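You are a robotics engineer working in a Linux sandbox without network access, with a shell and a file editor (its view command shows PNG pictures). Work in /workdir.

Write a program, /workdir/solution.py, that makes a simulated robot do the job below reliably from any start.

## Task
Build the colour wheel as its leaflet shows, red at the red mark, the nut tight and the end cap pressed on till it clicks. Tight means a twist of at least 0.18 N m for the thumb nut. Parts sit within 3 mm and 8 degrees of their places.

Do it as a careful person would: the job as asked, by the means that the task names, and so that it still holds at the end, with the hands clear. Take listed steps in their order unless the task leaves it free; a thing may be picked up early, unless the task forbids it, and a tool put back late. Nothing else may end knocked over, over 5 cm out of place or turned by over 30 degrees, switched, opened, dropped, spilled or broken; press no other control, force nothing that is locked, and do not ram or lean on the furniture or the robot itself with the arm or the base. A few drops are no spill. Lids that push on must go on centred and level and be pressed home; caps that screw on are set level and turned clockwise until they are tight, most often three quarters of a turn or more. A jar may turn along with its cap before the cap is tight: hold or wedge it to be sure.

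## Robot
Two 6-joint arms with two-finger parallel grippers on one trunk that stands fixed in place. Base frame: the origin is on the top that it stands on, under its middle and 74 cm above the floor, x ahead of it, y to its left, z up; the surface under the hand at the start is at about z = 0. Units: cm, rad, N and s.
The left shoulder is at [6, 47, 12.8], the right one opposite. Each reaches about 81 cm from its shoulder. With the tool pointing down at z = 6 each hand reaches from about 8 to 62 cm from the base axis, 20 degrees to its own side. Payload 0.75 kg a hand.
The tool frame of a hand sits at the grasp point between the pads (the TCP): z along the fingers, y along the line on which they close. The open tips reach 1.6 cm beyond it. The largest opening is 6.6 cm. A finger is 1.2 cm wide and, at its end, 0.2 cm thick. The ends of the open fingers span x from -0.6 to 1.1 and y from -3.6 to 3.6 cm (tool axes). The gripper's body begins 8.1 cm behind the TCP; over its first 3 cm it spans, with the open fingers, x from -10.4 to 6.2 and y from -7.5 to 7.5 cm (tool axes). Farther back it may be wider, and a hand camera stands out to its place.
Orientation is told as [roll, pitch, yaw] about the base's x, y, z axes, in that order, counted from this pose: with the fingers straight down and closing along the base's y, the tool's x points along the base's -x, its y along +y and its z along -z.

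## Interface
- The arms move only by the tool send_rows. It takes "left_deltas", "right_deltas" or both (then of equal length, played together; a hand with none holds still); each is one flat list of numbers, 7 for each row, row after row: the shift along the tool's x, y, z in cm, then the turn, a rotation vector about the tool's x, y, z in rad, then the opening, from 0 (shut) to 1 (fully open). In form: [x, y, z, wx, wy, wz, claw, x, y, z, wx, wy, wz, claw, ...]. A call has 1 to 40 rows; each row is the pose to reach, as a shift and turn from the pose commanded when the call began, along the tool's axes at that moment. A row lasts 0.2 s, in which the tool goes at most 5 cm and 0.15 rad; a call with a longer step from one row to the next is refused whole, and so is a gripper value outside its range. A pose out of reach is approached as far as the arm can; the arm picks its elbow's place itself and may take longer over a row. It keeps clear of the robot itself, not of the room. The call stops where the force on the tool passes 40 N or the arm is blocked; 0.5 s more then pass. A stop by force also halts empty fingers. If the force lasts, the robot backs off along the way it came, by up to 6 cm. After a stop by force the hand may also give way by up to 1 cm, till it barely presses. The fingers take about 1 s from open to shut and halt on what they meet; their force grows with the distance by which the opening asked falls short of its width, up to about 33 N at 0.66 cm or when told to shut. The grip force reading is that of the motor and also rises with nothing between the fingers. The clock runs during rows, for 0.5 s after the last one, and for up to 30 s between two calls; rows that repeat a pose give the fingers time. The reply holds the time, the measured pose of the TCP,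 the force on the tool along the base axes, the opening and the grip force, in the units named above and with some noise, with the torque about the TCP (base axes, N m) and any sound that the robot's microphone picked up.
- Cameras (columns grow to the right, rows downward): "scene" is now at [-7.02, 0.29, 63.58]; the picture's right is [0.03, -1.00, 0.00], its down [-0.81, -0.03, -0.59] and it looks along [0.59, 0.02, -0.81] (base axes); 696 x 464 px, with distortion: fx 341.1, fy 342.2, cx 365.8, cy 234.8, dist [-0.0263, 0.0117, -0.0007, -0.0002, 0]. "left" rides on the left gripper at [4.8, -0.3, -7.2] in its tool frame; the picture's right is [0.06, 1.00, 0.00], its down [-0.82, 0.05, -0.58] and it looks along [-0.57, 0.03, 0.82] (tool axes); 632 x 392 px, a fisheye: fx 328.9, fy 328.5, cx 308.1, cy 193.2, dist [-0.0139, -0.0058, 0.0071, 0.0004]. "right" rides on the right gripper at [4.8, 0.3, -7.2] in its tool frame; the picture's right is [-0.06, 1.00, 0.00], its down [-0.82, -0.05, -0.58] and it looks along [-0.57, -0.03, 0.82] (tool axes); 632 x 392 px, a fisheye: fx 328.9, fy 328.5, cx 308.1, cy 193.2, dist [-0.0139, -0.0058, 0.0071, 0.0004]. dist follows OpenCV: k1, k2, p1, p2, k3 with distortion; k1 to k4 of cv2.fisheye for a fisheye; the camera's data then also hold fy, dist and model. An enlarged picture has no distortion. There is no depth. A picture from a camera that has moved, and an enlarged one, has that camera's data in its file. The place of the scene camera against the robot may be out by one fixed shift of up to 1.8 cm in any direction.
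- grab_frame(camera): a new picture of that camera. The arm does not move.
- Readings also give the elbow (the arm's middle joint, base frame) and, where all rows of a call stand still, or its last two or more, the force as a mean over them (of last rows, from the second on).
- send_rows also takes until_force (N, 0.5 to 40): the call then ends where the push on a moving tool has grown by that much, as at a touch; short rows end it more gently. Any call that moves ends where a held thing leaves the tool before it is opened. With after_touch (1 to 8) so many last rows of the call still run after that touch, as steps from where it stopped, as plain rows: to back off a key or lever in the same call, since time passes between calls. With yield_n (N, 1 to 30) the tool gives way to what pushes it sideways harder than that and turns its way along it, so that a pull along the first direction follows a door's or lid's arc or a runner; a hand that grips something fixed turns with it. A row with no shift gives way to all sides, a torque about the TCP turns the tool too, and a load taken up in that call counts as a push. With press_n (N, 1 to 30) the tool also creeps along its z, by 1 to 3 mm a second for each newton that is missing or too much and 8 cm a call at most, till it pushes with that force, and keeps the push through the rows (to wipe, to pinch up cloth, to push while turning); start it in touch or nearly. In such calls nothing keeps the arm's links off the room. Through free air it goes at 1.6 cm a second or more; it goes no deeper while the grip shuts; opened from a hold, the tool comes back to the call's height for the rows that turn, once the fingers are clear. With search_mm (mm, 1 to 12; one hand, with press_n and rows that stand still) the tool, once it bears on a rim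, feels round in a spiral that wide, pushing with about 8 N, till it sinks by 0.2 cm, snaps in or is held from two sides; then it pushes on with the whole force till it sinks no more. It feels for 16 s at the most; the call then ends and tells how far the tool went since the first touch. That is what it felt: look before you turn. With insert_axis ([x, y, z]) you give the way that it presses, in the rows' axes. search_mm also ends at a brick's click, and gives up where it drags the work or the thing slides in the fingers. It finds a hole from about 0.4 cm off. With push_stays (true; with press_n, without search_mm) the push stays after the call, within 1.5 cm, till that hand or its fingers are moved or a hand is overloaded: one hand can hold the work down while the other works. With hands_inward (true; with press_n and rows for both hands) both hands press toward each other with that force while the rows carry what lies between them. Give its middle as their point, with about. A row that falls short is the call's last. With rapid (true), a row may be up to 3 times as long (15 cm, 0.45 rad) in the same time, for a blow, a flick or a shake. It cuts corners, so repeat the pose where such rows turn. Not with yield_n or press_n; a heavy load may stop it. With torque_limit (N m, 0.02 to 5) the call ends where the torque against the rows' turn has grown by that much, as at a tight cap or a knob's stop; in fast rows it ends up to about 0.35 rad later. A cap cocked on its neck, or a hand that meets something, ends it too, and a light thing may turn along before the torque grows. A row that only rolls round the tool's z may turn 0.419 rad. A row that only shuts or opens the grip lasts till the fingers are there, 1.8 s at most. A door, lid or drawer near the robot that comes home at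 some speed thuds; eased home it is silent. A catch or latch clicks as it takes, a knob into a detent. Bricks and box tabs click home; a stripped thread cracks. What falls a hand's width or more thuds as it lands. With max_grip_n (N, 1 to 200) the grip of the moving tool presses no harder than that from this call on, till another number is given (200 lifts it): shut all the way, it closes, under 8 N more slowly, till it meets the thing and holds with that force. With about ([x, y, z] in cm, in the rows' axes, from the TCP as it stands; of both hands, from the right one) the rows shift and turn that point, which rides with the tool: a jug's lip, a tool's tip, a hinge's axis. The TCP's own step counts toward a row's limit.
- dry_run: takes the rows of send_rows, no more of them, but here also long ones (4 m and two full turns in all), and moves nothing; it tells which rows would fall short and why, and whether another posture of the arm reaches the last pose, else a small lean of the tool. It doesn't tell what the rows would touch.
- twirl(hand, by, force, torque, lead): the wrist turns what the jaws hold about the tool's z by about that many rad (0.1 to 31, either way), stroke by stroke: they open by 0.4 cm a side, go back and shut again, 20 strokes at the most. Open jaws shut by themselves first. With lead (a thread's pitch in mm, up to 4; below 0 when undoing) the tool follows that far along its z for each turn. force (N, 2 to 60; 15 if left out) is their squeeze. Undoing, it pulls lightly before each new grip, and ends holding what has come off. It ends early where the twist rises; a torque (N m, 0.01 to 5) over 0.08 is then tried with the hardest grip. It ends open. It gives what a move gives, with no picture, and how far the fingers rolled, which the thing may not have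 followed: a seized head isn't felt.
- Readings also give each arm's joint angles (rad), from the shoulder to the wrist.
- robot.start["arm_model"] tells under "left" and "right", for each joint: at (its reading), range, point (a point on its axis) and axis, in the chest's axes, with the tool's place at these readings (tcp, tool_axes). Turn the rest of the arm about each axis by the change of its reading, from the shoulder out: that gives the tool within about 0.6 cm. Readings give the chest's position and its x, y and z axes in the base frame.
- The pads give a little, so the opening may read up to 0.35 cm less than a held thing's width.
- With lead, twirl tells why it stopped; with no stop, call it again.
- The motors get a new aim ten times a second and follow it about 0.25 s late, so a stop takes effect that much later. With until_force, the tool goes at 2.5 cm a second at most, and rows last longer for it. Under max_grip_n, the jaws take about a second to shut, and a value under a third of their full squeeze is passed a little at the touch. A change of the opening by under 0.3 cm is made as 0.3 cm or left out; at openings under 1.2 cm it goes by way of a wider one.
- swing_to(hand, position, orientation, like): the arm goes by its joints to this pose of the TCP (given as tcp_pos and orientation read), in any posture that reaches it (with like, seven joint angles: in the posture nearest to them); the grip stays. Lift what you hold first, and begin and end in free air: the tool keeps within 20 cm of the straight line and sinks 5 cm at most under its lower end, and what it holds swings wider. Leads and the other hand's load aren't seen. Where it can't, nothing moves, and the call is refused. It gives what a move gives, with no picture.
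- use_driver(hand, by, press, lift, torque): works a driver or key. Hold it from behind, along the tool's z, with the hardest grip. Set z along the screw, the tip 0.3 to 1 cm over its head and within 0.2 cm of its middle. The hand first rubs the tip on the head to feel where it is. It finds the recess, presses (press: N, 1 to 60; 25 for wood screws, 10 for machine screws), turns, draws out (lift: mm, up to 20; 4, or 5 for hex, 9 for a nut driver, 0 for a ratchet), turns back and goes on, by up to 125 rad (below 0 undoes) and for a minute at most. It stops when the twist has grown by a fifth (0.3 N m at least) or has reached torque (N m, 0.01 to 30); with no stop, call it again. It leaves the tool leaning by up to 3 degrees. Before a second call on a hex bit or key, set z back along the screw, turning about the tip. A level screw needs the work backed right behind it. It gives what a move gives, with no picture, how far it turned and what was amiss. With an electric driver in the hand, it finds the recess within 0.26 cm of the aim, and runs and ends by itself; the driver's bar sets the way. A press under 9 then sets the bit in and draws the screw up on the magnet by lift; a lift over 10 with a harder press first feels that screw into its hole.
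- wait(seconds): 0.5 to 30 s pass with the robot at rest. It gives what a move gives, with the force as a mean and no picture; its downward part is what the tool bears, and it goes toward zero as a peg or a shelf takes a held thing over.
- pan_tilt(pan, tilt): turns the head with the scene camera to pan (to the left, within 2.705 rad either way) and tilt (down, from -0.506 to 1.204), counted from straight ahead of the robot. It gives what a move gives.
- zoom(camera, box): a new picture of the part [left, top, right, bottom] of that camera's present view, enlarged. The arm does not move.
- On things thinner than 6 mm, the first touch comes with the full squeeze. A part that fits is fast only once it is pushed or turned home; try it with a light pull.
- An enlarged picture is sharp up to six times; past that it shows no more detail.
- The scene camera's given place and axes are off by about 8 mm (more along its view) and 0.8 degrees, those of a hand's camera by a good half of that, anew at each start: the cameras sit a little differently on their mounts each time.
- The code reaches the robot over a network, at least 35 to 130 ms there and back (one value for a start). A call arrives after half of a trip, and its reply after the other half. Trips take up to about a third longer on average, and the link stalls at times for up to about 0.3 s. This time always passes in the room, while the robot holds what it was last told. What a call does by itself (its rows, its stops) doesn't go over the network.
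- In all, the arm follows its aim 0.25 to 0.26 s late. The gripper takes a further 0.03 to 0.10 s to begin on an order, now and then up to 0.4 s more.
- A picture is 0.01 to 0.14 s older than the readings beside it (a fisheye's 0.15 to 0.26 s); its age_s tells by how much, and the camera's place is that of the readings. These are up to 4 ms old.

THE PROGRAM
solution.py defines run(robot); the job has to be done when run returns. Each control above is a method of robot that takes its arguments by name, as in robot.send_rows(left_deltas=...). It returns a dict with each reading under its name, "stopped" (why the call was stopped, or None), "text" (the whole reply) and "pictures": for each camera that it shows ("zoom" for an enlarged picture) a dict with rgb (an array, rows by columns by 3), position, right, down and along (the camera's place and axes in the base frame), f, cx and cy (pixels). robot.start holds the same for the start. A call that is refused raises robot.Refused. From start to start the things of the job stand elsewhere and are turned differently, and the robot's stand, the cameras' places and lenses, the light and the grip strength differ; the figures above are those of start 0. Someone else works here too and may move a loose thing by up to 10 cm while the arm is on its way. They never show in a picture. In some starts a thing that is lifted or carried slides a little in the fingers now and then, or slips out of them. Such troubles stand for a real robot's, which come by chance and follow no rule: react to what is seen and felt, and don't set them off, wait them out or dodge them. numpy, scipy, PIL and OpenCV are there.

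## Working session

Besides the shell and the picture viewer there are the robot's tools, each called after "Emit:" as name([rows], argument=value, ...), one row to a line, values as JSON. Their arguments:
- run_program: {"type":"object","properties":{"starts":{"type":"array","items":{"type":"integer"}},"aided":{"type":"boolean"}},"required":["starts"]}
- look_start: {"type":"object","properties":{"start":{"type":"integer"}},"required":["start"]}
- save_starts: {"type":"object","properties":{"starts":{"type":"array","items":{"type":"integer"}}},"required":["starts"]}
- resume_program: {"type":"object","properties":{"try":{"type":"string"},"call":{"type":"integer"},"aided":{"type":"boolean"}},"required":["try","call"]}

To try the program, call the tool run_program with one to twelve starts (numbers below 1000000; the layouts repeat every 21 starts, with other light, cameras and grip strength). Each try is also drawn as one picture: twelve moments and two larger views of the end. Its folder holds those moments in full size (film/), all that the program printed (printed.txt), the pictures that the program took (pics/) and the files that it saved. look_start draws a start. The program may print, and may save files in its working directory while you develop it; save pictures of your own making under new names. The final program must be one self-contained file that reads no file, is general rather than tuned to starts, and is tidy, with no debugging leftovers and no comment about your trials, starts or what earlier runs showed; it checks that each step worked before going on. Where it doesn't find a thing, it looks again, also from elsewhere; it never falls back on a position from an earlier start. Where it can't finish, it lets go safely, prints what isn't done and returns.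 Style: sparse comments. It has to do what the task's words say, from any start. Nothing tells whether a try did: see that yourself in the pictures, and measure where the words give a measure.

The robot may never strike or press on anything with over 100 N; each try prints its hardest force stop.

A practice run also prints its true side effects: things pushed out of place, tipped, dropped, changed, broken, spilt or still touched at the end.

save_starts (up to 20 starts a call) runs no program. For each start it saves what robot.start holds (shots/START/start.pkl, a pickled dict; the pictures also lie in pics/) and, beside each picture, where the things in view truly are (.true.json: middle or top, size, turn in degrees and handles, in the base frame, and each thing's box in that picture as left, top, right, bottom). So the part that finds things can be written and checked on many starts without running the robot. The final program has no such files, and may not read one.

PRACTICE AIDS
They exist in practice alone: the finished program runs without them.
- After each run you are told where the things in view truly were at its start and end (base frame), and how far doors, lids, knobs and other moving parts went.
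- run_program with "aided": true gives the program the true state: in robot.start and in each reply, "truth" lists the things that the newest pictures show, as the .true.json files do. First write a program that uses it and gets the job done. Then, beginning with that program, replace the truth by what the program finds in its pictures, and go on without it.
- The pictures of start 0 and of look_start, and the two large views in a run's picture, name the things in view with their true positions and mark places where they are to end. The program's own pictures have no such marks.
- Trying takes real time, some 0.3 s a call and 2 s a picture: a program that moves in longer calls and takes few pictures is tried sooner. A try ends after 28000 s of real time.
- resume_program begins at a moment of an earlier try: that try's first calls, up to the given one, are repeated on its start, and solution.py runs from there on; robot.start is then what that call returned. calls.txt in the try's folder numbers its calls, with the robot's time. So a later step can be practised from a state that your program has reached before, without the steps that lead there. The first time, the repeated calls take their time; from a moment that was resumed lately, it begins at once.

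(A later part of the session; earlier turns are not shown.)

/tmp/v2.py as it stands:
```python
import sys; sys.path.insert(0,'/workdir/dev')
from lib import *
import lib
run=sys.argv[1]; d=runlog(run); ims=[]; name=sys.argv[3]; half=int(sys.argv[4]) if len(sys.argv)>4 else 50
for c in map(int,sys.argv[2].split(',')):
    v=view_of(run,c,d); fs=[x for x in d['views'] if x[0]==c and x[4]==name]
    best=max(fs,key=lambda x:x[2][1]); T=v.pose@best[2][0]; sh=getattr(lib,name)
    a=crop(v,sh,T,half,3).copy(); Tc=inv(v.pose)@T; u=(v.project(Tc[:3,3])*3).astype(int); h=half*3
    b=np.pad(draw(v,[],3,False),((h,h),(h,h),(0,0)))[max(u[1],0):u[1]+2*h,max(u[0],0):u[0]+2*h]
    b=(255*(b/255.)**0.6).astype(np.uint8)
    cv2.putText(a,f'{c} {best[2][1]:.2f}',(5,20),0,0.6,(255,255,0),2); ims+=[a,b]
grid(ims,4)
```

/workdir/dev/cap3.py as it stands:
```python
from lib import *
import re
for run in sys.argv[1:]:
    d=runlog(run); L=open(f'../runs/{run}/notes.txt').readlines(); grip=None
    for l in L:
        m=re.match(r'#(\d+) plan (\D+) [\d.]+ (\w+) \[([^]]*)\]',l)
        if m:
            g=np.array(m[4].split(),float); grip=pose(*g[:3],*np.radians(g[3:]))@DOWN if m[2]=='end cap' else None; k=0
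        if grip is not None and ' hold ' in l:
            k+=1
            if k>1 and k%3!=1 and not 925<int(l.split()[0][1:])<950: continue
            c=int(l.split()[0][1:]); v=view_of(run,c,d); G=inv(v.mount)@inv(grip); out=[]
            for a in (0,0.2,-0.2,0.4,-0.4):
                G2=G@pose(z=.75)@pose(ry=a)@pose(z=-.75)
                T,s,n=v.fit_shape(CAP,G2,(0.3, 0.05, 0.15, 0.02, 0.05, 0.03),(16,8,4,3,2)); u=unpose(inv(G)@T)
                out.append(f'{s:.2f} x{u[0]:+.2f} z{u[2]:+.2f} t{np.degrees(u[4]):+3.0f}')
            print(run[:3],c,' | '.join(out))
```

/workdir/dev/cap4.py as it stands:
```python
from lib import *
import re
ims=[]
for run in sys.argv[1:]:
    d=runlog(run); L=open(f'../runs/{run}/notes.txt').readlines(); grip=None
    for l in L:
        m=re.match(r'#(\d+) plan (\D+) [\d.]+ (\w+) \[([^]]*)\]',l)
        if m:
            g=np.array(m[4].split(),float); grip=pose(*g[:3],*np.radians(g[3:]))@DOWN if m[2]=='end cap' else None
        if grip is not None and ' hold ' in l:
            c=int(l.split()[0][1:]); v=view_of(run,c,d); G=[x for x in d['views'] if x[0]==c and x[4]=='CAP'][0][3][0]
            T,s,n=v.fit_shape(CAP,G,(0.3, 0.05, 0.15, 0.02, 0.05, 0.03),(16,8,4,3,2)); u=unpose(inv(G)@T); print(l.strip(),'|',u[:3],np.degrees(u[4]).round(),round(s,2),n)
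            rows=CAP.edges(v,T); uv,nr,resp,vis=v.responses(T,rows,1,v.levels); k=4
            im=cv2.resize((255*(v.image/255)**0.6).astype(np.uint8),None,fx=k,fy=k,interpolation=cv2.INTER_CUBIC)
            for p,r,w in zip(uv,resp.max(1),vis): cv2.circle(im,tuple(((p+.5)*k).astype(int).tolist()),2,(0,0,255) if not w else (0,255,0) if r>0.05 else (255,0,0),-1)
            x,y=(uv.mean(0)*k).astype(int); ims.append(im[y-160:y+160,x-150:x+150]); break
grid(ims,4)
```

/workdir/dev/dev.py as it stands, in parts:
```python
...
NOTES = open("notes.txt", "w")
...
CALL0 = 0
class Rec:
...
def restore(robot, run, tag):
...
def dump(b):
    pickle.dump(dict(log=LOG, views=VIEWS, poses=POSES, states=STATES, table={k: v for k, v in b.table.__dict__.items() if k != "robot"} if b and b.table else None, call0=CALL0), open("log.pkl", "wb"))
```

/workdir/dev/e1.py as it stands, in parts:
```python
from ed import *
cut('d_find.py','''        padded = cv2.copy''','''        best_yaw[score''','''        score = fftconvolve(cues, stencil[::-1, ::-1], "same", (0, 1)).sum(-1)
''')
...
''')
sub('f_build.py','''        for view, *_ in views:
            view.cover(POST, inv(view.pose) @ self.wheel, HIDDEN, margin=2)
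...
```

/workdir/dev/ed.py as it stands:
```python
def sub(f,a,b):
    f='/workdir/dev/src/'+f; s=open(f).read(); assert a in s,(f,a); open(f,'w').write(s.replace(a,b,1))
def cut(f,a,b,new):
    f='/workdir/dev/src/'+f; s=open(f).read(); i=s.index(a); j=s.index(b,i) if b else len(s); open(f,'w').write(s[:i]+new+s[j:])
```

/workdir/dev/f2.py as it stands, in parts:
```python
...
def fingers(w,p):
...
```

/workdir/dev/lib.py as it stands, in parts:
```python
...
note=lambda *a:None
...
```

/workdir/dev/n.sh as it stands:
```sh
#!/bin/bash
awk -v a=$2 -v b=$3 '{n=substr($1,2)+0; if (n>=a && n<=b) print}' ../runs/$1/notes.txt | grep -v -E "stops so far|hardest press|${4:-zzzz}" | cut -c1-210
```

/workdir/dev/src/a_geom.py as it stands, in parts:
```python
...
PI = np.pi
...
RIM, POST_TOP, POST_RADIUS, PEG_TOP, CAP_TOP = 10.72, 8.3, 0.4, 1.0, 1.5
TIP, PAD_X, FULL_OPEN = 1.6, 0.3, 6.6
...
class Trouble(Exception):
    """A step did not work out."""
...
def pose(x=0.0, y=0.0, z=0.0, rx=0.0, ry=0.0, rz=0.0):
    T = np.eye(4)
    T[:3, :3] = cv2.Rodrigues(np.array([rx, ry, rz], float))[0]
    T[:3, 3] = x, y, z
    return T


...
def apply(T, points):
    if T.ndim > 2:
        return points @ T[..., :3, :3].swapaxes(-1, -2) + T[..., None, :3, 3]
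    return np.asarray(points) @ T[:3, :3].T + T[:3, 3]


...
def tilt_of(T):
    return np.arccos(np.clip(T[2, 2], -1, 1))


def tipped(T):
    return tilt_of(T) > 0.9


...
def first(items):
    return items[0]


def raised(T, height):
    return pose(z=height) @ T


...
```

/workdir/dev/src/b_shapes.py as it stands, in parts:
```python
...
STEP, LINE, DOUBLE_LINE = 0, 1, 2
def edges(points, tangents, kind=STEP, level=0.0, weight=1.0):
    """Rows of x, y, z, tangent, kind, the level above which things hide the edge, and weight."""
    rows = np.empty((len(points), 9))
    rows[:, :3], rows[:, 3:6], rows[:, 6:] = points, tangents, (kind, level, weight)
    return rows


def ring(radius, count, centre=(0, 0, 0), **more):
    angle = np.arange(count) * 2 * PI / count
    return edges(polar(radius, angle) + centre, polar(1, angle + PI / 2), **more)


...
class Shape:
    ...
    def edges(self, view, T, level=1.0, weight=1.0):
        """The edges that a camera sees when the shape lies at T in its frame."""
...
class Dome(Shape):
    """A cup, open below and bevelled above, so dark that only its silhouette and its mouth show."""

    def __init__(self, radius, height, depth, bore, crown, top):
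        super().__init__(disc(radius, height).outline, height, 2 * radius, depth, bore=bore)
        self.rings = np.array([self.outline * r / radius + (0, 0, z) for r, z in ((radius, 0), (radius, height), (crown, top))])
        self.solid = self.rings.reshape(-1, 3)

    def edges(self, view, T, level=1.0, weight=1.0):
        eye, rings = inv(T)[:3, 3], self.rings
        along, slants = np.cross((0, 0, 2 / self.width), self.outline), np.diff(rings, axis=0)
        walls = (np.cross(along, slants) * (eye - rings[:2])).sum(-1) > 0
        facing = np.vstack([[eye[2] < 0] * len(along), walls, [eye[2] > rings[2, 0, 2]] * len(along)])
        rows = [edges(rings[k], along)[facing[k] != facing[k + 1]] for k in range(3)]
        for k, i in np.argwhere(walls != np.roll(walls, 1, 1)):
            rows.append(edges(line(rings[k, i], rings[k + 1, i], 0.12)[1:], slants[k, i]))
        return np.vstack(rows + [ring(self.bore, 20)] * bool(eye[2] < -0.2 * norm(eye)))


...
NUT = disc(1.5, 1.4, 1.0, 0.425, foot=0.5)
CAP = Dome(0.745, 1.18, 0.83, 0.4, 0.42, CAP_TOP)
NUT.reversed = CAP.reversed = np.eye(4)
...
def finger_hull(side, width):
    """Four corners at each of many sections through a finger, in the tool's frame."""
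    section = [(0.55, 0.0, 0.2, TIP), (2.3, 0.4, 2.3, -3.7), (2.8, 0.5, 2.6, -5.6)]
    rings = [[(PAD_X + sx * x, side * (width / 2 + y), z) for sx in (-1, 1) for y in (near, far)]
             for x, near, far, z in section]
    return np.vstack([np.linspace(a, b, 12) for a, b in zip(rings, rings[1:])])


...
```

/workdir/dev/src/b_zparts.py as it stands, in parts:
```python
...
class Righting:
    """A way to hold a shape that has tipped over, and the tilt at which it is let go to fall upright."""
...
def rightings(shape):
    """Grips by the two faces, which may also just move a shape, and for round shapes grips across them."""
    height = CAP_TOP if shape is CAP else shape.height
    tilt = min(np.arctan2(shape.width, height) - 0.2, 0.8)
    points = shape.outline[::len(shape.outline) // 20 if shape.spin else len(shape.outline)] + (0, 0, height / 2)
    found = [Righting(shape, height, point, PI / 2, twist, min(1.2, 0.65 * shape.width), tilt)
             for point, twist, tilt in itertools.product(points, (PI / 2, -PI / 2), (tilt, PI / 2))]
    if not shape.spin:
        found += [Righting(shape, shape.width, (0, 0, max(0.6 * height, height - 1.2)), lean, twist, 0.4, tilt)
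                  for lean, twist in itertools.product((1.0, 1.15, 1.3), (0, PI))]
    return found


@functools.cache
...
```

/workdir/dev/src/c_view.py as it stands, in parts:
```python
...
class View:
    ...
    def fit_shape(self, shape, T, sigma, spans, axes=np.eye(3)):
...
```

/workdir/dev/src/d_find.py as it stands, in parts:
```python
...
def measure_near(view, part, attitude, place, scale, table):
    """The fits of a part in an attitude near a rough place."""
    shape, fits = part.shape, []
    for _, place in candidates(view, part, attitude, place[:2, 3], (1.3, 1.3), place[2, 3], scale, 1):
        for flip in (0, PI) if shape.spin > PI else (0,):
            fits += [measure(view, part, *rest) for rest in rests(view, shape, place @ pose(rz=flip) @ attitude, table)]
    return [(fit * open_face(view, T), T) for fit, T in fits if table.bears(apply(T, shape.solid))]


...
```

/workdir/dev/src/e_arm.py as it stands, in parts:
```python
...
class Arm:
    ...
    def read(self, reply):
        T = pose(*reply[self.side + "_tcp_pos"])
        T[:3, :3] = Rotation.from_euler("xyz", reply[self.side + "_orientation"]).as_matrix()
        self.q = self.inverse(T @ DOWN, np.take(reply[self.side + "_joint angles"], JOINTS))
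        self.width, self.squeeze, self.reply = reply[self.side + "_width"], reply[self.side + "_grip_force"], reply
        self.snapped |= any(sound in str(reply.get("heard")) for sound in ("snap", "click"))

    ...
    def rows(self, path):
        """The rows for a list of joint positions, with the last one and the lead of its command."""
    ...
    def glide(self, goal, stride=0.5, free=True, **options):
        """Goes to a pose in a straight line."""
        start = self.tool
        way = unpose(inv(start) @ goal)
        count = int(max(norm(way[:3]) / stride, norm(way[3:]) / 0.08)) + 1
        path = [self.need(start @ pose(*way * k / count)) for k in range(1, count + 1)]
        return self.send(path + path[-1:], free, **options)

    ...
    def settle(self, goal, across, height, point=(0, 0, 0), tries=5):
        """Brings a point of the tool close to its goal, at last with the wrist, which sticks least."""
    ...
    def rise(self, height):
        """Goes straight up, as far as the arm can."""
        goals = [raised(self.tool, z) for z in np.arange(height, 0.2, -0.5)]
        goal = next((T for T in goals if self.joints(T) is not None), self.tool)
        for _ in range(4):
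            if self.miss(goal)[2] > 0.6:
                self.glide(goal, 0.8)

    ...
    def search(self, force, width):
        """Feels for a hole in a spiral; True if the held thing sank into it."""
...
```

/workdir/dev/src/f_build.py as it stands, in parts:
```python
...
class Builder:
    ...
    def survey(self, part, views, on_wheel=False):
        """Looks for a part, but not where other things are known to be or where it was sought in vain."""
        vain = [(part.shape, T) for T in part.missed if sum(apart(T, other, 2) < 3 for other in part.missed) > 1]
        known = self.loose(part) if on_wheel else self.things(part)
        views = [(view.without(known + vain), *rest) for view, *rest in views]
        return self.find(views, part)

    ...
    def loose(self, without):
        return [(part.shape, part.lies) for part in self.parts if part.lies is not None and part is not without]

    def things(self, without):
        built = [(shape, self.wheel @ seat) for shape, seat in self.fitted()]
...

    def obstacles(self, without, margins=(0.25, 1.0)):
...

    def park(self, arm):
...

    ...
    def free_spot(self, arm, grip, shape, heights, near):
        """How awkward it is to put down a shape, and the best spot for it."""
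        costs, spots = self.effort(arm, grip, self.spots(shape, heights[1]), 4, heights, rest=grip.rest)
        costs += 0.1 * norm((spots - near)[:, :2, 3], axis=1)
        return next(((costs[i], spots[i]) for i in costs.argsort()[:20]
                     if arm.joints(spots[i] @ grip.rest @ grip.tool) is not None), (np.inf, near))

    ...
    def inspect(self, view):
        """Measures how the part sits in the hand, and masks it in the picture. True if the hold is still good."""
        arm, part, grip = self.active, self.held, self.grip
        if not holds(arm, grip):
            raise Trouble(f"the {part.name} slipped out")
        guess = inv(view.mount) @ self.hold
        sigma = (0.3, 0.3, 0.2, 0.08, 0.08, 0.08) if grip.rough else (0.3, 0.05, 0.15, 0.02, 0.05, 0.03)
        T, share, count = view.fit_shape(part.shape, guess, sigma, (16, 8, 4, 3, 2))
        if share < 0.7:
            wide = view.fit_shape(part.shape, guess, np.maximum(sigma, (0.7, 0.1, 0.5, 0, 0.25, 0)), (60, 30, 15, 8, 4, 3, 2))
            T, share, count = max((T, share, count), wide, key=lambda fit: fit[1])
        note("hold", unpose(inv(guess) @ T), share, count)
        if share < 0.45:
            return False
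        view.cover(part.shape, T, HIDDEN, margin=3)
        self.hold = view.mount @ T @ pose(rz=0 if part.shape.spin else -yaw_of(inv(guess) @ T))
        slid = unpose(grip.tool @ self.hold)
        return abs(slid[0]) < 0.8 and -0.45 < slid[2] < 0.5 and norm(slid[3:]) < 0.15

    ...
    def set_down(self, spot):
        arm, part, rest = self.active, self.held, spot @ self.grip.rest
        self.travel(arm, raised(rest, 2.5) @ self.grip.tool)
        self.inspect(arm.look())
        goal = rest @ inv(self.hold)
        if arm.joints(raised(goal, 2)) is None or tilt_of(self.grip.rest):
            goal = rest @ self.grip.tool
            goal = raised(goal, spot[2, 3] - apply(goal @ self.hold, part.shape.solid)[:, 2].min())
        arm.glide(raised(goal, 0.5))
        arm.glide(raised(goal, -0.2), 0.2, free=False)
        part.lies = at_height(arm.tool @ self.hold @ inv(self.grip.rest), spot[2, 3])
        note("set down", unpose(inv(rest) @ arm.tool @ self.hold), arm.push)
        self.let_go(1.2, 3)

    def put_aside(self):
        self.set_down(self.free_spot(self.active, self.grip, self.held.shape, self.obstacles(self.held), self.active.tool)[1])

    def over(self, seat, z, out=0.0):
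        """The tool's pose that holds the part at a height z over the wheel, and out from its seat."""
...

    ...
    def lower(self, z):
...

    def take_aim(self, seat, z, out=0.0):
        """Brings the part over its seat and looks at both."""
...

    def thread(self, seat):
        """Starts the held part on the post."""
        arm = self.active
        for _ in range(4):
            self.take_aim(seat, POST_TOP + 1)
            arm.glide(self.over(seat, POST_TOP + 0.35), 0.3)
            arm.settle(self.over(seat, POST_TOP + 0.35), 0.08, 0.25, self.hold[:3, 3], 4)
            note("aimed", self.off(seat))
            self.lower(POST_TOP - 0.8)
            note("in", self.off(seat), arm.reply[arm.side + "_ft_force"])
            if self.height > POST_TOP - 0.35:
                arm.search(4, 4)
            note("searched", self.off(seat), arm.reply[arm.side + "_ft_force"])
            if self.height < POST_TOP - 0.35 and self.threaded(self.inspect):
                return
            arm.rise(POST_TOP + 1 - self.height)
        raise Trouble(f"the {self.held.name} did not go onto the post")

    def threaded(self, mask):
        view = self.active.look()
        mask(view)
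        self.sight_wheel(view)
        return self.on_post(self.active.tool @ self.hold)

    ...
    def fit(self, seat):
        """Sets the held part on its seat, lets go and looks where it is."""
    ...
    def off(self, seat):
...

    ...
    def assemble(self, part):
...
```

View /tmp/a.png

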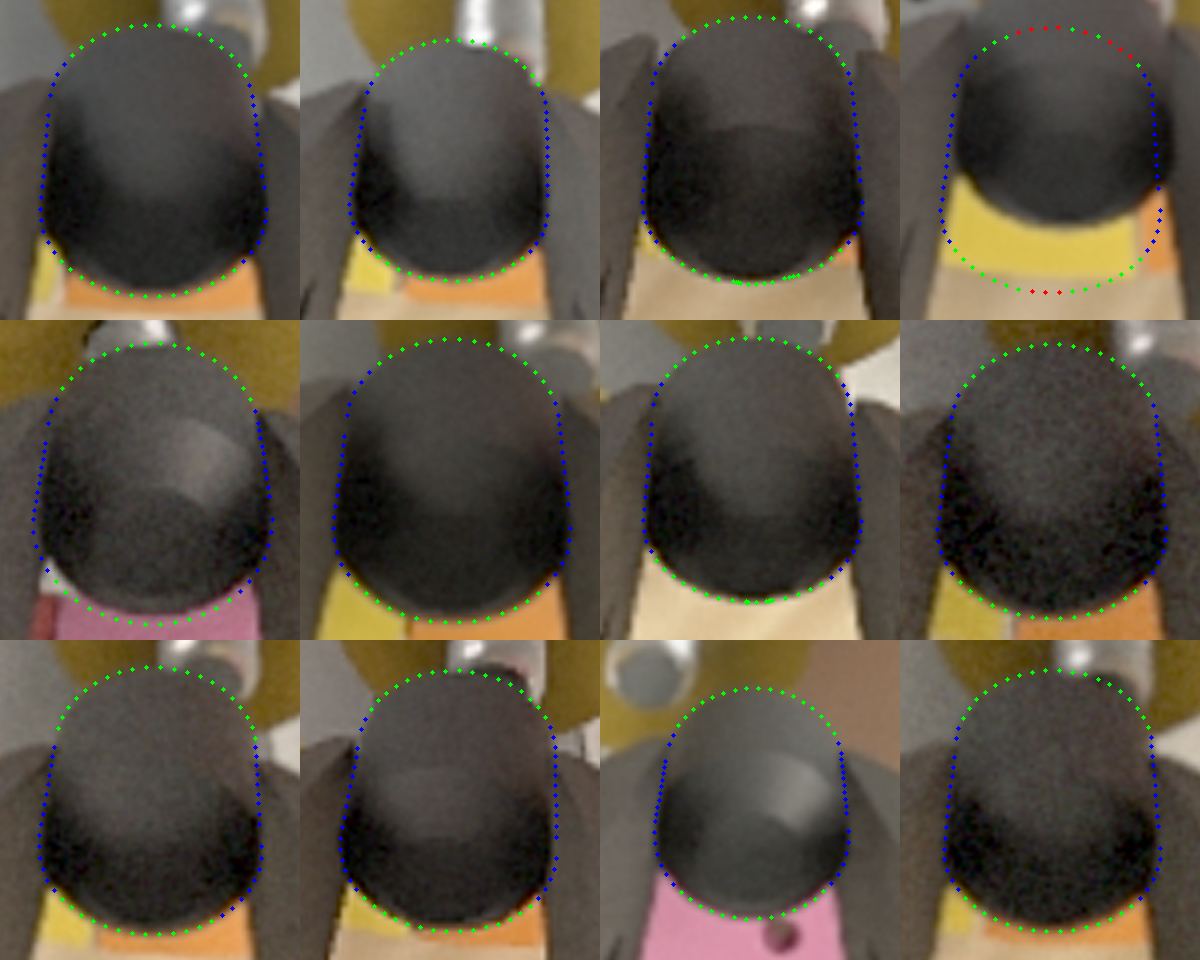

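```bash
cd /workdir/dev; export OMP_NUM_THREADS=1 OPENBLAS_NUM_THREADS=1; cat > /tmp/e.py <<'P'
from ed import *
sub('b_shapes.py','Dome(0.745, 1.18, 0.83, 0.4, 0.42, CAP_TOP)','Dome(0.745, 1.15, 0.8, 0.4, 0.42, CAP_TOP)')
sub('b_shapes.py','''        rows = [edges(rings[k], along)[facing[k] != facing[k + 1]] for k in range(3)]
''','''        rows = [edges(rings[k], along)[(facing[k] != facing[k + 1]) | facing[k] * (k == 1)] for k in range(3)]
''')
sub('b_shapes.py','so dark that only its silhouette and its mouth show','so dark that little but its silhouette and its mouth show')
P
PYTHONPATH=$PYTHONPATH:. python /tmp/e.py; python cap4.py 034_start37 031_start22 031_start24 031_start28 031_start34 031_start40 026_start14 025_start10 026_start19 026_start18 024_start9 024_start2; python cap3.py 034_start37
```

```text
#721 hold [ 0.05 -0.03  0.03  0.09  1.14 -0.  ] 0.89 39 | [ 0.058 -0.032  0.025] 1.0 0.67 24
#703 hold [-0.15 -0.01  0.08  0.02  1.54 -0.  ] 0.81 34 | [-0.14  -0.013  0.086] -0.0 0.62 25
#669 hold [ 0.05 -0.05  0.08  0.04  0.74 -0.  ] 0.86 38 | [ 0.065 -0.045  0.076] -2.0 0.56 25
#700 hold [-0.27  0.06 -0.03 -0.04  1.67  0.  ] 0.98 43 | [ 0.219 -0.002  0.054] -0.0 0.15 6
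#579 hold [-0.    0.04 -0.08 -0.09  0.43 -0.  ] 0.91 39 | [-0.006  0.038 -0.056] -1.0 0.62 25
#663 hold [ 0.09 -0.03  0.22  0.13  1.13  0.  ] 0.9 38 | [ 0.094 -0.034  0.23 ] -0.0 0.7 28
#691 hold [-0.07  0.05  0.13 -0.16  0.76  0.  ] 0.93 40 | [-0.041  0.048  0.109] -0.0 0.56 25
#660 hold [-0.01 -0.01  0.   -0.28  1.22 -0.  ] 0.82 37 | [-0.007 -0.01   0.017] -1.0 0.68 28
#833 hold [-0.17  0.09  0.03 -0.28  0.16  0.  ] 0.85 40 | [ 0.019 -0.012  0.031] -1.0 0.27 11
#679 hold [ 0.07 -0.01  0.01  0.38  0.56  0.  ] 0.91 41 | [0.07  0.005 0.03 ] -0.0 0.5 22
#741 hold [-0.13 -0.05  0.04  0.19  0.39 -0.  ] 0.9 37 | [-0.132 -0.052  0.036] 0.0 0.79 33
#859 hold [-0.03 -0.01 -0.01  0.19  1.41 -0.  ] 0.82 36 | [-0.026 -0.015  0.008] -0.0 0.51 26
034 721 0.75 x+0.09 z+0.11 t +1 | 0.51 x+0.06 z+0.06 t +9 | 0.56 x+0.10 z+0.21 t-10 | 0.56 x-0.06 z-0.02 t+22 | 0.43 x+0.21 z+0.08 t-22
034 757 0.54 x+0.07 z+0.12 t -0 | 0.71 x+0.06 z+0.07 t +5 | 0.54 x+0.05 z+0.25 t -9 | 0.48 x-0.03 z-0.07 t+21 | 0.35 x+0.20 z+0.06 t-22
034 789 0.51 x+0.10 z+0.10 t +0 | 0.74 x+0.08 z+0.07 t +4 | 0.51 x+0.11 z+0.19 t -9 | 0.47 x-0.01 z-0.07 t+22 | 0.19 x+0.18 z+0.23 t-20
034 814 0.59 x+0.04 z+0.11 t -1 | 0.73 x+0.03 z+0.03 t +5 | 0.62 x+0.02 z+0.22 t -9 | 0.58 x-0.07 z-0.07 t+21 | 0.38 x+0.15 z+0.08 t-21
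034 846 0.58 x-0.08 z+0.14 t +2 | 0.73 x-0.04 z-0.02 t +9 | 0.45 x-0.04 z+0.20 t -9 | 0.82 x-0.06 z-0.11 t+16 | 0.43 x+0.03 z-0.00 t-26
034 872 0.68 x-0.04 z+0.12 t +0 | 0.85 x-0.04 z+0.09 t +2 | 0.63 x-0.04 z+0.22 t-10 | 0.58 x-0.10 z-0.09 t+20 | 0.28 x+0.11 z+0.06 t-22
034 893 0.74 x-0.18 z+0.24 t +1 | 0.75 x-0.18 z+0.12 t+11 | 0.40 x-0.06 z+0.14 t -9 | 0.79 x-0.20 z+0.05 t+18 | 0.51 x-0.08 z-0.10 t-23
034 920 0.42 x-0.07 z+0.15 t -0 | 0.71 x-0.17 z+0.14 t+11 | 0.42 x-0.01 z+0.22 t-10 | 0.78 x-0.27 z+0.11 t+22 | 0.19 x+0.14 z-0.01 t-23
034 927 0.46 x-0.06 z+0.13 t -1 | 0.76 x-0.17 z+0.13 t+10 | 0.45 x-0.06 z+0.24 t-10 | 0.86 x-0.30 z+0.13 t+23 | 0.26 x+0.12 z+0.01 t-22
034 933 0.51 x-0.09 z+0.20 t -1 | 0.75 x-0.18 z+0.17 t+11 | 0.34 x+0.02 z+0.22 t-10 | 0.75 x-0.27 z+0.13 t+23 | 0.34 x+0.34 z+0.13 t-23
034 939 0.43 x-0.09 z+0.21 t -0 | 0.76 x-0.15 z+0.13 t+11 | 0.38 x-0.03 z+0.23 t -9 | 0.78 x-0.27 z+0.14 t+23 | 0.26 x+0.15 z+0.02 t-22
034 944 0.34 x-0.01 z+0.14 t -1 | 0.71 x-0.13 z+0.14 t+10 | 0.35 x+0.01 z+0.23 t-11 | 0.81 x-0.26 z+0.14 t+23 | 0.32 x+0.30 z+0.16 t-23
```

```bash
cd /workdir/dev; export OMP_NUM_THREADS=1 OPENBLAS_NUM_THREADS=1; cat > /tmp/e.py <<'P'
from ed import *
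sub('b_shapes.py','''        return np.vstack(rows + [ring(self.bore, 20)] * bool(eye[2] < -0.2 * norm(eye)))
''','''        rows = np.vstack(rows + [ring(self.bore, 20)] * bool(eye[2] < -0.2 * norm(eye)))
        return edges(rows[:, :3], rows[:, 3:6], STEP, level, weight)
''')
sub('b_shapes.py','rings[k + 1, i], 0.12)[1:], slants[k, i])','rings[k + 1, i], 0.15)[1:], slants[k, i] / norm(slants[k, i]))')
P
PYTHONPATH=$PYTHONPATH:. python /tmp/e.py; python cap4.py 034_start37 031_start22 031_start24 031_start28 031_start34 031_start40 026_start14 025_start10 026_start19 026_start18 024_start9 024_start2; python cap3.py 034_start37
```

```text
#721 hold [ 0.05 -0.03  0.03  0.09  1.14 -0.  ] 0.89 39 | [ 0.067 -0.03   0.011] 1.0 0.91 43
#703 hold [-0.15 -0.01  0.08  0.02  1.54 -0.  ] 0.81 34 | [-0.128 -0.014  0.072] -1.0 0.79 37
#669 hold [ 0.05 -0.05  0.08  0.04  0.74 -0.  ] 0.86 38 | [ 0.079 -0.042  0.03 ] 1.0 0.83 40
#700 hold [-0.27  0.06 -0.03 -0.04  1.67  0.  ] 0.98 43 | [-0.252  0.061 -0.05 ] 1.0 0.96 45
#579 hold [-0.    0.04 -0.08 -0.09  0.43 -0.  ] 0.91 39 | [ 0.007  0.041 -0.1  ] 0.0 0.95 41
#663 hold [ 0.09 -0.03  0.22  0.13  1.13  0.  ] 0.9 38 | [ 0.096 -0.033  0.217] 1.0 0.84 36
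#691 hold [-0.07  0.05  0.13 -0.16  0.76  0.  ] 0.93 40 | [-0.016  0.044  0.058] 1.0 0.9 43
#660 hold [-0.01 -0.01  0.   -0.28  1.22 -0.  ] 0.82 37 | [-0.009 -0.009  0.012] 0.0 0.91 41
#833 hold [-0.17  0.09  0.03 -0.28  0.16  0.  ] 0.85 40 | [-0.167  0.094  0.016] 0.0 0.8 37
#679 hold [ 0.07 -0.01  0.01  0.38  0.56  0.  ] 0.91 41 | [ 0.086 -0.003  0.002] 1.0 0.88 42
#741 hold [-0.13 -0.05  0.04  0.19  0.39 -0.  ] 0.9 37 | [-0.127 -0.053  0.022] 0.0 0.93 40
#859 hold [-0.03 -0.01 -0.01  0.19  1.41 -0.  ] 0.82 36 | [-0.016 -0.012 -0.018] 1.0 0.84 42
034 721 0.94 x+0.10 z+0.10 t +1 | 0.74 x+0.09 z+0.06 t +4 | 0.65 x+0.09 z+0.22 t -9 | 0.62 x-0.10 z+0.01 t+25 | 0.37 x+0.13 z+0.26 t-19
034 757 0.88 x+0.09 z+0.07 t +3 | 0.79 x+0.08 z+0.02 t +5 | 0.62 x+0.06 z+0.23 t -9 | 0.57 x-0.05 z-0.06 t+22 | 0.32 x+0.13 z+0.28 t-18
034 789 0.93 x+0.10 z+0.07 t +3 | 0.87 x+0.11 z+0.02 t +5 | 0.62 x+0.10 z+0.19 t -9 | 0.58 x+0.02 z-0.10 t+21 | 0.28 x+0.19 z+0.23 t-20
034 814 0.96 x+0.05 z+0.05 t +3 | 0.89 x+0.04 z+0.01 t +5 | 0.71 x+0.02 z+0.22 t -9 | 0.64 x-0.10 z-0.07 t+27 | 0.59 x-0.01 z+0.34 t-17
034 846 0.77 x-0.07 z+0.11 t +2 | 0.88 x-0.03 z-0.11 t+14 | 0.52 x-0.05 z+0.22 t -9 | 0.86 x-0.05 z-0.11 t+16 | 0.52 x+0.06 z+0.01 t-27
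034 872 1.00 x-0.03 z+0.10 t +0 | 1.00 x-0.04 z+0.10 t +1 | 0.98 x-0.01 z+0.10 t -1 | 0.66 x-0.11 z-0.09 t+21 | 0.47 x-0.01 z+0.28 t-17
034 893 0.79 x-0.19 z+0.25 t +2 | 0.87 x-0.18 z+0.05 t+16 | 0.42 x-0.10 z+0.25 t -8 | 0.90 x-0.20 z+0.05 t+18 | 0.57 x-0.02 z-0.21 t-23
034 920 0.57 x-0.12 z+0.21 t +2 | 0.79 x-0.18 z+0.16 t+10 | 0.50 x+0.02 z+0.20 t-11 | 0.95 x-0.34 z+0.16 t+28 | 0.50 x-0.02 z-0.09 t-23
034 927 0.61 x-0.07 z+0.15 t -1 | 0.81 x-0.17 z+0.13 t+10 | 0.44 x-0.04 z+0.22 t -9 | 0.98 x-0.37 z+0.17 t+28 | 0.54 x+0.00 z+0.02 t-26
034 933 0.69 x-0.13 z+0.23 t +3 | 0.70 x-0.18 z+0.09 t+17 | 0.40 x+0.11 z+0.14 t-11 | 0.92 x-0.27 z+0.14 t+23 | 0.56 x+0.01 z-0.02 t-24
034 939 0.43 x-0.04 z+0.14 t -0 | 0.79 x-0.15 z+0.12 t+12 | 0.44 x-0.02 z+0.22 t -8 | 0.91 x-0.33 z+0.18 t+27 | 0.50 x+0.08 z+0.04 t-29
034 944 0.45 x-0.00 z+0.13 t -1 | 0.83 x-0.13 z+0.14 t+10 | 0.56 x+0.01 z+0.24 t-10 | 0.87 x-0.32 z+0.18 t+26 | 0.40 x+0.03 z+0.03 t-25
```

```bash
cd /workdir/dev; export OMP_NUM_THREADS=1 OPENBLAS_NUM_THREADS=1; cat > /tmp/e.py <<'P'
from ed import *
cut('f_build.py','    def thread(self, seat):','    def threaded(','''    def thread(self, seat):
        """Starts the held part on the post. Feeling for it may tilt the part, so gentle tries come first."""
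        arm, aim = self.active, seat
        for attempt in range(8):
            self.take_aim(aim, POST_TOP + 1)
            arm.glide(self.over(aim, POST_TOP + 0.35), 0.3)
            arm.settle(self.over(aim, POST_TOP + 0.35), 0.08, 0.25, self.hold[:3, 3], 4)
            note("aimed", self.off(seat))
            self.lower(POST_TOP - 0.8)
            note("in", self.off(seat), arm.reply[arm.side + "_ft_force"])
            missed = (inv(self.wheel @ seat) @ arm.tool @ self.hold)[:2, 3]
            aim = seat @ pose(*-0.13 * missed / max(norm(missed), 0.15))
            if self.height > POST_TOP - 0.35 and attempt > 3:
                arm.search(4, 4)
                note("searched", self.off(seat), arm.reply[arm.side + "_ft_force"])
            if self.height < POST_TOP - 0.35 and self.threaded(self.inspect):
                return
            arm.rise(POST_TOP + 1 - self.height)
        raise Trouble(f"the {self.held.name} did not go onto the post")

''')
cut('f_build.py','        T, share, count = view.fit_shape(part.shape, guess, sigma, (16, 8, 4, 3, 2))','        note("hold"','''        T, share, count = view.fit_shape(part.shape, guess, sigma, (16, 8, 4, 3, 2))
        if share < 0.75:
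            pads = inv(view.mount) @ pose(PAD_X, 0, TIP - 0.4)
            fits = [view.fit_shape(part.shape, pads @ pose(ry=tilt) @ inv(pads) @ guess, sigma, (16, 8, 4, 3, 2))
                    for tilt in (0.2, -0.2, 0.4, -0.4)]
            fits.append(view.fit_shape(part.shape, guess, np.maximum(sigma, (0.7, 0.1, 0.5, 0, 0.25, 0)), (60, 30, 15, 8, 4, 3, 2)))
            best = max(fits, key=lambda fit: fit[1] * fit[2])
            T, share, count = best if best[1] * best[2] > 1.25 * share * count else (T, share, count)
''')
sub('f_build.py','''            goal = raised(goal, spot[2, 3] - apply(goal @ self.hold, part.shape.solid)[:, 2].min())
''','''        lowest = np.vstack([apply(self.hold, part.shape.solid), *(finger_hull(side, arm.width)[0] for side in (-1, 1))])
        goal = raised(goal, spot[2, 3] - apply(goal, lowest)[:, 2].min())
''')
sub('f_build.py','''        self.set_down(self.free_spot(self.active, self.grip, self.held.shape, self.obstacles(self.held), self.active.tool)[1])
''','''        """Sets the held part down level on a free spot, however it now sits in the fingers."""
        actual, heights = copy.copy(self.grip), self.obstacles(self.held)
        actual.tool = self.grip.tool if tilt_of(self.grip.rest) else inv(self.hold)
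        for self.grip in (actual, self.grip):
            cost, spot = self.free_spot(self.active, self.grip, self.held.shape, heights, self.active.tool)
            if cost < np.inf:
                return self.set_down(spot)
        raise Trouble(f"there is no room for the {self.held.name}")
''')
sub('f_build.py','''        costs += 0.1 * norm((spots - near)[:, :2, 3], axis=1)
''','''        costs += 0.1 * norm((spots - near)[:, :2, 3], axis=1)
        costs += np.maximum(0, RIM + 6 - norm((spots - self.wheel)[:, :2, 3], axis=1))
''')
sub('d_find.py','for flip in (0, PI) if shape.spin > PI else (0,):','for flip in (0, PI) if shape.spin > PI or tipped(attitude) and shape in (NUT, CAP) else (0,):')
sub('f_build.py','''        known = self.loose(part) if on_wheel else self.things(part)
''','''        alike = [(other.shape, self.wheel @ other.seat) for other in self.placed if other.colour[0] < -1]
        known = self.loose(part) + alike * (part.shape is CAP) if on_wheel else self.things(part)
''')
sub('b_zparts.py','''                  for lean, twist in itertools.product((1.0, 1.15, 1.3), (0, PI))]
''','''                  for lean, twist in itertools.product((1.0, 1.15, 1.3), (0, PI))]
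        found += [Righting(shape, shape.width, (0, 0, share * height), lean, twist, 0.4, PI / 2)
                  for share, lean, twist in itertools.product((0.25, 0.5), (1.3, PI / 2, 1.85, 2.1), (0, PI))]
''')
P
PYTHONPATH=$PYTHONPATH:. python /tmp/e.py; cat x4.py; cat tip.py; cat s1.py
```

```text
RUN, TAG = "026_start8", 7
JOBS = [(8, "x", 1), (9, "x", -1), (11, "y", 1), (12, "y", 1), (14, "y", -1), (15, "y", -1), (16, "y", -1)]
exec(open("/workdir/dev/tip.py").read())
def tip_over(b, axis, sign, rng):
    arm, part = b.active, b.held
    heights = b.obstacles(part)
    spots = b.spots(disc(5, 1), heights[1])
    best = []
    for spot in spots[rng.permutation(len(spots))[:60]]:
        for yaw in np.arange(12) * PI / 6:
            T = spot @ pose(rz=yaw) @ pose(**{"r" + axis: sign * 1.25})
            T = raised(T, 2.5)
            tool = T @ inv(b.hold)
            lift = max(0, 0.8 - b.table.clearance(heights[1], apply(tool, BODY)))
            tool = raised(tool, lift)
            cost = arm.strain(tool) + 3 * lift + 3 * max(0, 3 - arm.berth(tool, 6.6)) + 0.3 * norm(spot[:2, 3] - (0, 20 * np.sign(arm.shoulder[1])))
            if cost < np.inf and arm.joints(tool) is not None and arm.joints(raised(tool, 5)) is not None:
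                best.append((cost + rng.uniform(0, 3), tool, spot, lift))
    for cost, tool, spot, lift in sorted(best, key=first)[:5]:
        try:
            b.travel(arm, raised(tool, 4)); break
        except Trouble as t:
            note("TROUBLE", t)
    arm.glide(tool)
    note("TIPPING", part.name, unpose(arm.tool @ b.hold), lift)
    arm.jaws(part.shape.width + 2.5)
    arm.glide(arm.tool @ pose(z=-2.5))
    arm.rise(4)
    b.held = None
    part.lies = spot
def run(robot):
    b = restore(Rec(robot), RUN, TAG)
    rng = np.random.default_rng(int(time.time()))
    try:
        for i, axis, sign in JOBS:
            part = b.parts[i]
            for _ in range(4):
                try:
                    grip, source, target, then = b.choose(part)
                    if b.approach(part, grip, source):
                        b.take(part, grip); tip_over(b, axis, sign, rng); break
                except Trouble as t:
                    note("TROUBLE", t); b.recover()
        b.park(b.active)
        b.whole_table()
        for i, _, _ in JOBS:
            try:
                c = b.parts[i].lies[:2, 3]
                b.go_over(c, 5.5).look(); note("VIEW", i, c)
                b.parts[i].lies = None
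            except Trouble as t:
                note("TROUBLE", t)
        b.park(b.active)
        check(b, "tipped")
    except Exception:
        traceback.print_exc(file=NOTES)
    dump(b); NOTES.flush()
# offline: survey and hover detection on recorded runs
from lib import *
import re,time
def truth(run):
    s=int(run.split('start')[1])%21
    W=pose(32.2,.3 if s in (0,4,9,13) else -4.7,2.7)
    try: tr={t['name']:t for t in json.load(open(f'../shots/{s}/pics/000_scene.true.json'))['things']}
    except OSError: return {}
    out={}
    for p in leaflet():
        t=[t for n,t in tr.items() if p.name.split()[0] in n.split()]
        if t: out[p.name]=apply(inv(W),t[0]['centre'])
    return out
def survey(run,d):
    st=d['states']['ready']; b=Builder.__new__(Builder); b.__dict__.update(st['b']); b.parts=leaflet(); b.placed=[]; b.table=table_of(d)
    calls=[i for i,l in enumerate(d['log'][:st['call']],1) if l[0]=='zoom'][-6:]; it=iter(calls)
    b.close_up=lambda *a:view_of(run,next(it),d)
    import lib; fits={}; old=lib.locate
    def loc(views,part,table,g=None):
        r=old(views,part,table); fits[part.name]=r[0]; return r
    lib.locate=loc; vs=b.whole_table(); t0=time.time()
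    for p in b.parts: p.lies=best_of([b.survey(p,vs)],.35)
    lib.locate=old
    tr=truth(run); msg=f'{time.time()-t0:.0f}s'
    for p in b.parts:
        e=None if p.lies is None or p.name not in tr else norm(apply(p.lies,(0,0,p.shape.height/2))[:2]-tr[p.name][:2])
        if p.lies is None or fits[p.name]<0.72 or (e or 0)>0.8: msg+=f' {p.name.split()[0]}:{fits[p.name]:.2f}'+(f'/e{e:.1f}' if e is not None else '' if p.lies is None else f'@{p.lies[0,3]:.0f},{p.lies[1,3]:.0f}')
    return msg
def hovers(run,d,only):
    parts={p.name:p for p in leaflet()}; table=table_of(d); msg=''; src=None
    for l in open(f'../runs/{run}/notes.txt'):
        m=re.match(r'#(\d+) plan (\D+) [\d.]+ \w+ \[[^]]*\] \[([^]]*)\]',l)
        if m: src=np.array(m[3].split(),float)
        m=re.match(r'#(\d+) (?:hover|found) (\D+) ([\d.]+)',l)
        if m and src is not None and d['log'][int(m[1])-1-d['call0']][1].get('camera') in ('left','right') and (not only or m[2] in only):
            v=view_of(run,int(m[1]),d); table.surface=table.heights([(WHEEL,np.eye(4))],0,table.floor); fit,T=locate([(v,src[:2],(3,3),BOARD)],parts[m[2]],table,pose(*src[:3],*np.radians(src[3:])))
            if only or fit<0.7: msg+=f' #{m[1]} {m[2].split()[0]}:{m[3]}>{fit:.2f}'+(f'/d{norm(T[:2,3]-src[:2]):.1f}' if T is not None else '')
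    return msg
if __name__=='__main__':
    mode=sys.argv[1]
    for run in sys.argv[2:]:
        run=os.path.basename(run); d=runlog(run)
        if 'ready' not in d['states']: continue
        print(run, survey(run,d) if mode=='s' else hovers(run,d,[] if mode=='h' else mode.split(',')),flush=True)
```

```bash
cd /workdir/dev; cat > /tmp/e.py <<'P'
from ed import *
sub('f_build.py','''        for self.grip in (actual, self.grip):
            cost, spot = self.free_spot(self.active, self.grip, self.held.shape, heights, self.active.tool)
            if cost < np.inf:
''','''        for grip in (actual, self.grip):
            cost, spot = self.free_spot(self.active, grip, self.held.shape, heights, self.active.tool)
            if cost < np.inf:
                self.grip = grip
''')
P
PYTHONPATH=$PYTHONPATH:. python /tmp/e.py; sed -n '968,976p' ../runs/034_start37/calls.txt | cut -c1-150
cat > x2.py <<'P'
def run(robot):
    global CALL0
    b = restore(Rec(robot), "032_start37", 15); CALL0 = 974
    for a in b.arms: a.read(robot.start); a.slack = 0 * a.slack; a.claw = 1.0
    b.active = b.arms[0]; p = b.parts[16]; p.lies = None; p.upset = True; p.last = pose(0, -13)
    try:
        b.assemble(p); b.park(b.active)
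    except Exception:
        traceback.print_exc(file=NOTES)
    dump(b); NOTES.flush()
P
./build.sh x2.py
```

```text
968 1790.2 s send_rows
969 1793.0 s send_rows
970 1793.4 s grab_frame
971 1797.5 s send_rows
972 1800.1 s send_rows
973 1800.4 s dry_run
974 1806.4 s send_rows
975 1806.5 s grab_frame
976 1808.4 s zoom
```

Emit:
resume_program(try="034_start37", call=974)

```text
start 37: the program ran to its end; ended at 3869 s after 1086 calls; force stops 2, the hardest at 50 N; side effects: none; picture: runs/035_start37/film.png
truly, at the start (base frame, cm): red colour block middle [13.0, -9.2, 0.8], turned -173.0 degrees; orange colour block middle [34.4, -43.5, 1.7], turned -7.0 degrees; yellow colour block middle [19.5, 11.9, 1.4], turned 158.0 degrees; green colour block middle [49.2, 25.0, 1.7], turned 89.0 degrees; teal colour block middle [33.5, -28.7, 1.7], turned -82.0 degrees; blue colour block middle [20.0, 24.2, 1.5], turned 97.0 degrees; purple colour block middle [14.5, -21.7, 0.8], turned -156.0 degrees; pink colour block middle [33.5, 31.3, 1.7], turned -95.0 degrees; white shade block middle [41.9, 17.3, 2.3], turned -96.0 degrees; grey shade block middle [48.2, -45.9, 2.3], turned -146.0 degrees; black shade block middle [45.5, 37.2, 2.3], turned 179.0 degrees; brown shade block middle [41.9, -26.7, 2.3], turned -83.0 degrees; wooden hub middle [47.8, 13.1, 2.8], turned -177.0 degrees; pointer middle [49.2, -4.7, 1.3], turned -87.0 degrees; steel collar middle [43.0, 10.0, 1.3], turned 43.0 degrees; thumb nut middle [49.7, -22.1, 1.6], turned 96.0 degrees
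truly, at the end (base frame, cm): red colour block middle [39.7, -5.7, 3.5], turned -91.0 degrees; orange colour block middle [37.5, -10.7, 3.5], turned -136.0 degrees; yellow colour block middle [32.4, -12.8, 3.5], turned 179.0 degrees; green colour block middle [27.3, -10.6, 3.5], turned 134.0 degrees; teal colour block middle [25.3, -5.4, 3.5], turned 89.0 degrees; blue colour block middle [27.4, -0.4, 3.5], turned 44.0 degrees; purple colour block middle [32.6, 1.7, 3.5], turned -1.0 degrees; pink colour block middle [37.7, -0.5, 3.5], turned -46.0 degrees; white shade block middle [35.9, -5.6, 4.1], turned -93.0 degrees; grey shade block middle [32.5, -9.0, 4.1], turned 179.0 degrees; black shade block middle [29.1, -5.5, 4.1], turned 89.0 degrees; brown shade block middle [32.6, -2.1, 4.1], turned -1.0 degrees; wooden hub middle [32.5, -5.6, 4.6], turned 155.0 degrees; pointer middle [32.5, -5.6, 6.9], turned 179.0 degrees; steel collar middle [32.5, -5.6, 7.7], turned 26.0 degrees; thumb nut middle [32.5, -5.6, 8.8], turned 43.0 degrees
Trying again: the end cap slid in the fingers
Trying again: the end cap did not go onto the post
Trying again: the end cap did not go onto the post
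Trying again: the end cap did not go onto the post
Trying again: the end cap did not go onto the post
Trying again: the end cap did not go onto the post
Trying again: the end cap did not go onto the post
Trying again: the end cap did not go onto the post
Trying again: the end cap did not go onto the post
Trying again: the end cap did not go onto the post
Trying again: the end cap did not go onto the post
Trying again: the end cap did not go onto the post
Trying again: the end cap is not where it was
```

```bash
cd /workdir/dev; ./n.sh 035_start37 974 1130 "miss|way|CIRCLE|wheel \[" | head -70; export OMP_NUM_THREADS=1 OPENBLAS_NUM_THREADS=1; cs=$(grep -E " (found|close|hold) " ../runs/035_start37/notes.txt | head -10 | sed 's/^#\([0-9]*\).*/\1/' | paste -sd,); python v2.py 035_start37 $cs CAP
```

```text
#977 follow [ 0.13 -0.95  0.17  0.1   0.22 -0.92] 0.85
#983 found end cap 0.46 [  0.16 -13.86  -1.02 -91.13  12.09 -11.2 ]
#984 found end cap 0.52 [ -0.68 -12.83  -0.34  -6.39   0.55  -2.2 ]
#987 found end cap 0.4 [ 3.42 -2.37 -0.03 15.1  -4.2   1.47]
#987 on wheel end cap [-0.21  0.22 -0.24 -0.08 -0.23  0.01] 0.4 0.01
#987 on wheel end cap [-0.2   0.21  0.55 -0.26 -0.18  0.  ] 0.25 0.0
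#988 plan end cap 4.49 right [  0.04   0.     2.08   0.   -11.46   0.  ] [ -0.68 -12.83  -0.34  -4.57   5.42  87.7 ] [ 0.   0.   7.3 -0.  -0.  75. ] fit 21.92
#991 found end cap 0.6 [  0.37 -13.13  -1.77   0.27  -0.14  -1.43]
#993 close [  0.37 -13.14  -1.77   0.23  -0.25  87.96] 0.55 0.84
#996 at grip [-0.02 -0.05  0.12  0.   -0.11 -0.55] 2.8
#997 width 1.4 20.2
#1001 hold [-0.53 -0.02 -0.12 -0.13 25.59 -0.07] 0.67 40
#1001 TROUBLE the end cap slid in the fingers
#1006 hold [-0.13  0.05 -0.04 -0.29  2.19  0.01] 0.75 46
#1008 set down [ 0.11  0.4   0.12  0.89 -0.33  0.54] 4.5
#1011 plan end cap 2.5 right [0.3  0.   1.95 0.   0.   0.  ] [  7.79 -15.64  -1.8    0.95   0.16  30.54] [ 0.   0.   7.3 -0.  -0.  60. ] fit 25.47
#1014 found end cap 0.92 [  9.2  -14.97  -1.56   0.02   0.4   -0.4 ]
#1016 close [  9.16 -14.97  -1.49  -0.01   0.52  30.62] 0.88 0.95
#1022 at grip [ 0.03 -0.07  0.02  0.18 -0.17 -0.05] -1.4
#1023 width 1.33 20.0
#1027 hold [ 0.    0.02  0.05 -0.24  0.28 -0.  ] 1.0 38
#1030 aimed [ 0.02 -0.02  8.54 -0.32  0.12  0.22]
#1031 in [ 0.24 -0.07  8.5  -0.44 -0.73  0.16] [1.4, 2.6, 15.3]
#1034 hold [-0.04 -0.01  0.06  0.03  2.09 -0.  ] 1.0 38
#1037 aimed [-0.17  0.08  8.82  0.11 -0.09 -0.02]
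#1038 in [ 0.23  0.14  8.57  0.21 -2.1   0.01] [1.7, 2.0, 14.2]
#1041 hold [-0.03  0.03 -0.04 -0.06 -0.07  0.  ] 0.85 34
#1043 aimed [-0.06 -0.06  8.57 -0.43 -0.44  0.2 ]
#1044 in [ 0.1  -0.12  8.53 -0.55 -1.54  0.23] [1.1, 4.5, 14.1]
#1047 hold [ 0.01  0.02 -0.02  0.01  0.03  0.  ] 0.95 38
#1052 aimed [ 0.02  0.09  8.55  0.71 -0.19 -0.53]
#1053 in [ 0.11  0.09  8.54  0.75 -1.23 -0.48] [0.7, 1.5, 14.2]
#1056 hold [-0.02 -0.02  0.01  0.21  0.22  0.  ] 0.95 36
#1058 aimed [-0.16 -0.04  8.54  0.25  0.51  0.11]
#1059 in [ 0.05  0.02  8.54  0.35 -0.7   0.09] [1.7, 2.0, 15.2]
#1060 STOP stopped in row 2 (right hand): it sank and bears again, or is held from two sides; the commanded pose is now the measured one
#1060 TEXT the right tool went since the first touch: [-0.16, 1.03, -0.74]
#1060 searched [ 0.89  0.7   7.79  0.58 -0.62  0.5 ] [2.0, 3.7, 0.3]
#1061 hold [-0.06 -0.02  0.09  0.28  0.29  0.  ] 0.82 32
#1065 hold [ 0.05  0.01 -0.05  0.07 -0.6  -0.  ] 0.95 36
#1066 aimed [-0.1  -0.07  8.72 -0.08  0.2   0.03]
#1067 in [ 0.17 -0.07  8.55 -0.1  -1.   -0.07] [0.9, 1.9, 13.8]
#1068 STOP stopped in row 2 (right hand): it sank and bears again, or is held from two sides; the commanded pose is now the measured one
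#1068 TEXT the right tool went since the first touch: [-0.23, 0.98, -1.36]
#1068 searched [ 0.88  0.6   7.21 -0.51 -0.54 -0.18] [3.9, 6.3, 5.5]
#1069 hold [-0.01  0.02  0.04 -0.1   0.74  0.  ] 0.87 33
#1073 hold [ 0.02 -0.04 -0.03  0.19 -0.61  0.  ] 0.9 36
#1078 aimed [-0.12 -0.05  8.78 -0.    0.5  -0.2 ]
#1079 in [ 0.31 -0.06  8.56 -0.13 -1.05 -0.21] [2.0, 2.5, 15.5]
#1080 STOP stopped in row 2 (right hand): it sank and bears again, or is held from two sides; the commanded pose is now the measured one
#1080 TEXT the right tool went since the first touch: [0.62, 0.34, -1.33]
#1080 searched [ 0.97 -0.45  7.22 -1.25 -2.59 -0.21] [4.7, 5.8, 4.6]
#1081 hold [-0.03  0.01  0.05 -0.15  0.54 -0.  ] 0.82 31
#1085 hold [ 0.03  0.   -0.04  0.08 -0.64  0.  ] 0.95 36
#1087 aimed [-0.06 -0.01  8.76  0.18 -0.13 -0.02]
#1088 in [ 0.18 -0.    8.57  0.29 -1.1  -0.09] [2.1, 1.8, 15.7]
#1089 STOP stopped in row 2 (right hand): it sank and bears again, or is held from two sides; the commanded pose is now the measured one
#1089 TEXT the right tool went since the first touch: [-0.14, 0.93, -1.35]
#1089 searched [ 0.92  0.6   7.2   0.16 -0.93 -0.56] [4.3, 6.2, 3.8]
#1090 hold [-0.06  0.    0.06 -0.08  0.66  0.  ] 0.84 32
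#1091 TROUBLE the end cap did not go onto the post
#1096 hold [ 0.    0.01 -0.09 -0.08  0.1   0.  ] 1.0 40
#1098 set down [ 0.01 -0.06  0.35  0.3  -0.1  -0.73] 13.5
#1101 plan end cap 2.46 right [0.3  0.   1.95 0.   0.   0.  ] [  0.04 -18.05  -1.8    0.32  -0.02  29.27] [ 0.   0.   7.3  0.  -0.  30. ] fit 18.45
#1104 found end cap 0.91 [  0.12 -18.    -1.58  -0.24   0.33  29.25]
#1106 close [  0.11 -18.    -1.51  -0.15   0.46  29.26] 0.95 0.9
#1110 at grip [-0.   -0.06  0.04  0.23  0.14  0.14] 0.4
#1111 width 1.33 20.3
#1115 hold [-0.1   0.05  0.08 -0.1   0.92  0.  ] 0.98 40
#1116 aimed [ 0.02  0.    8.61 -0.29 -0.07  0.03]
```

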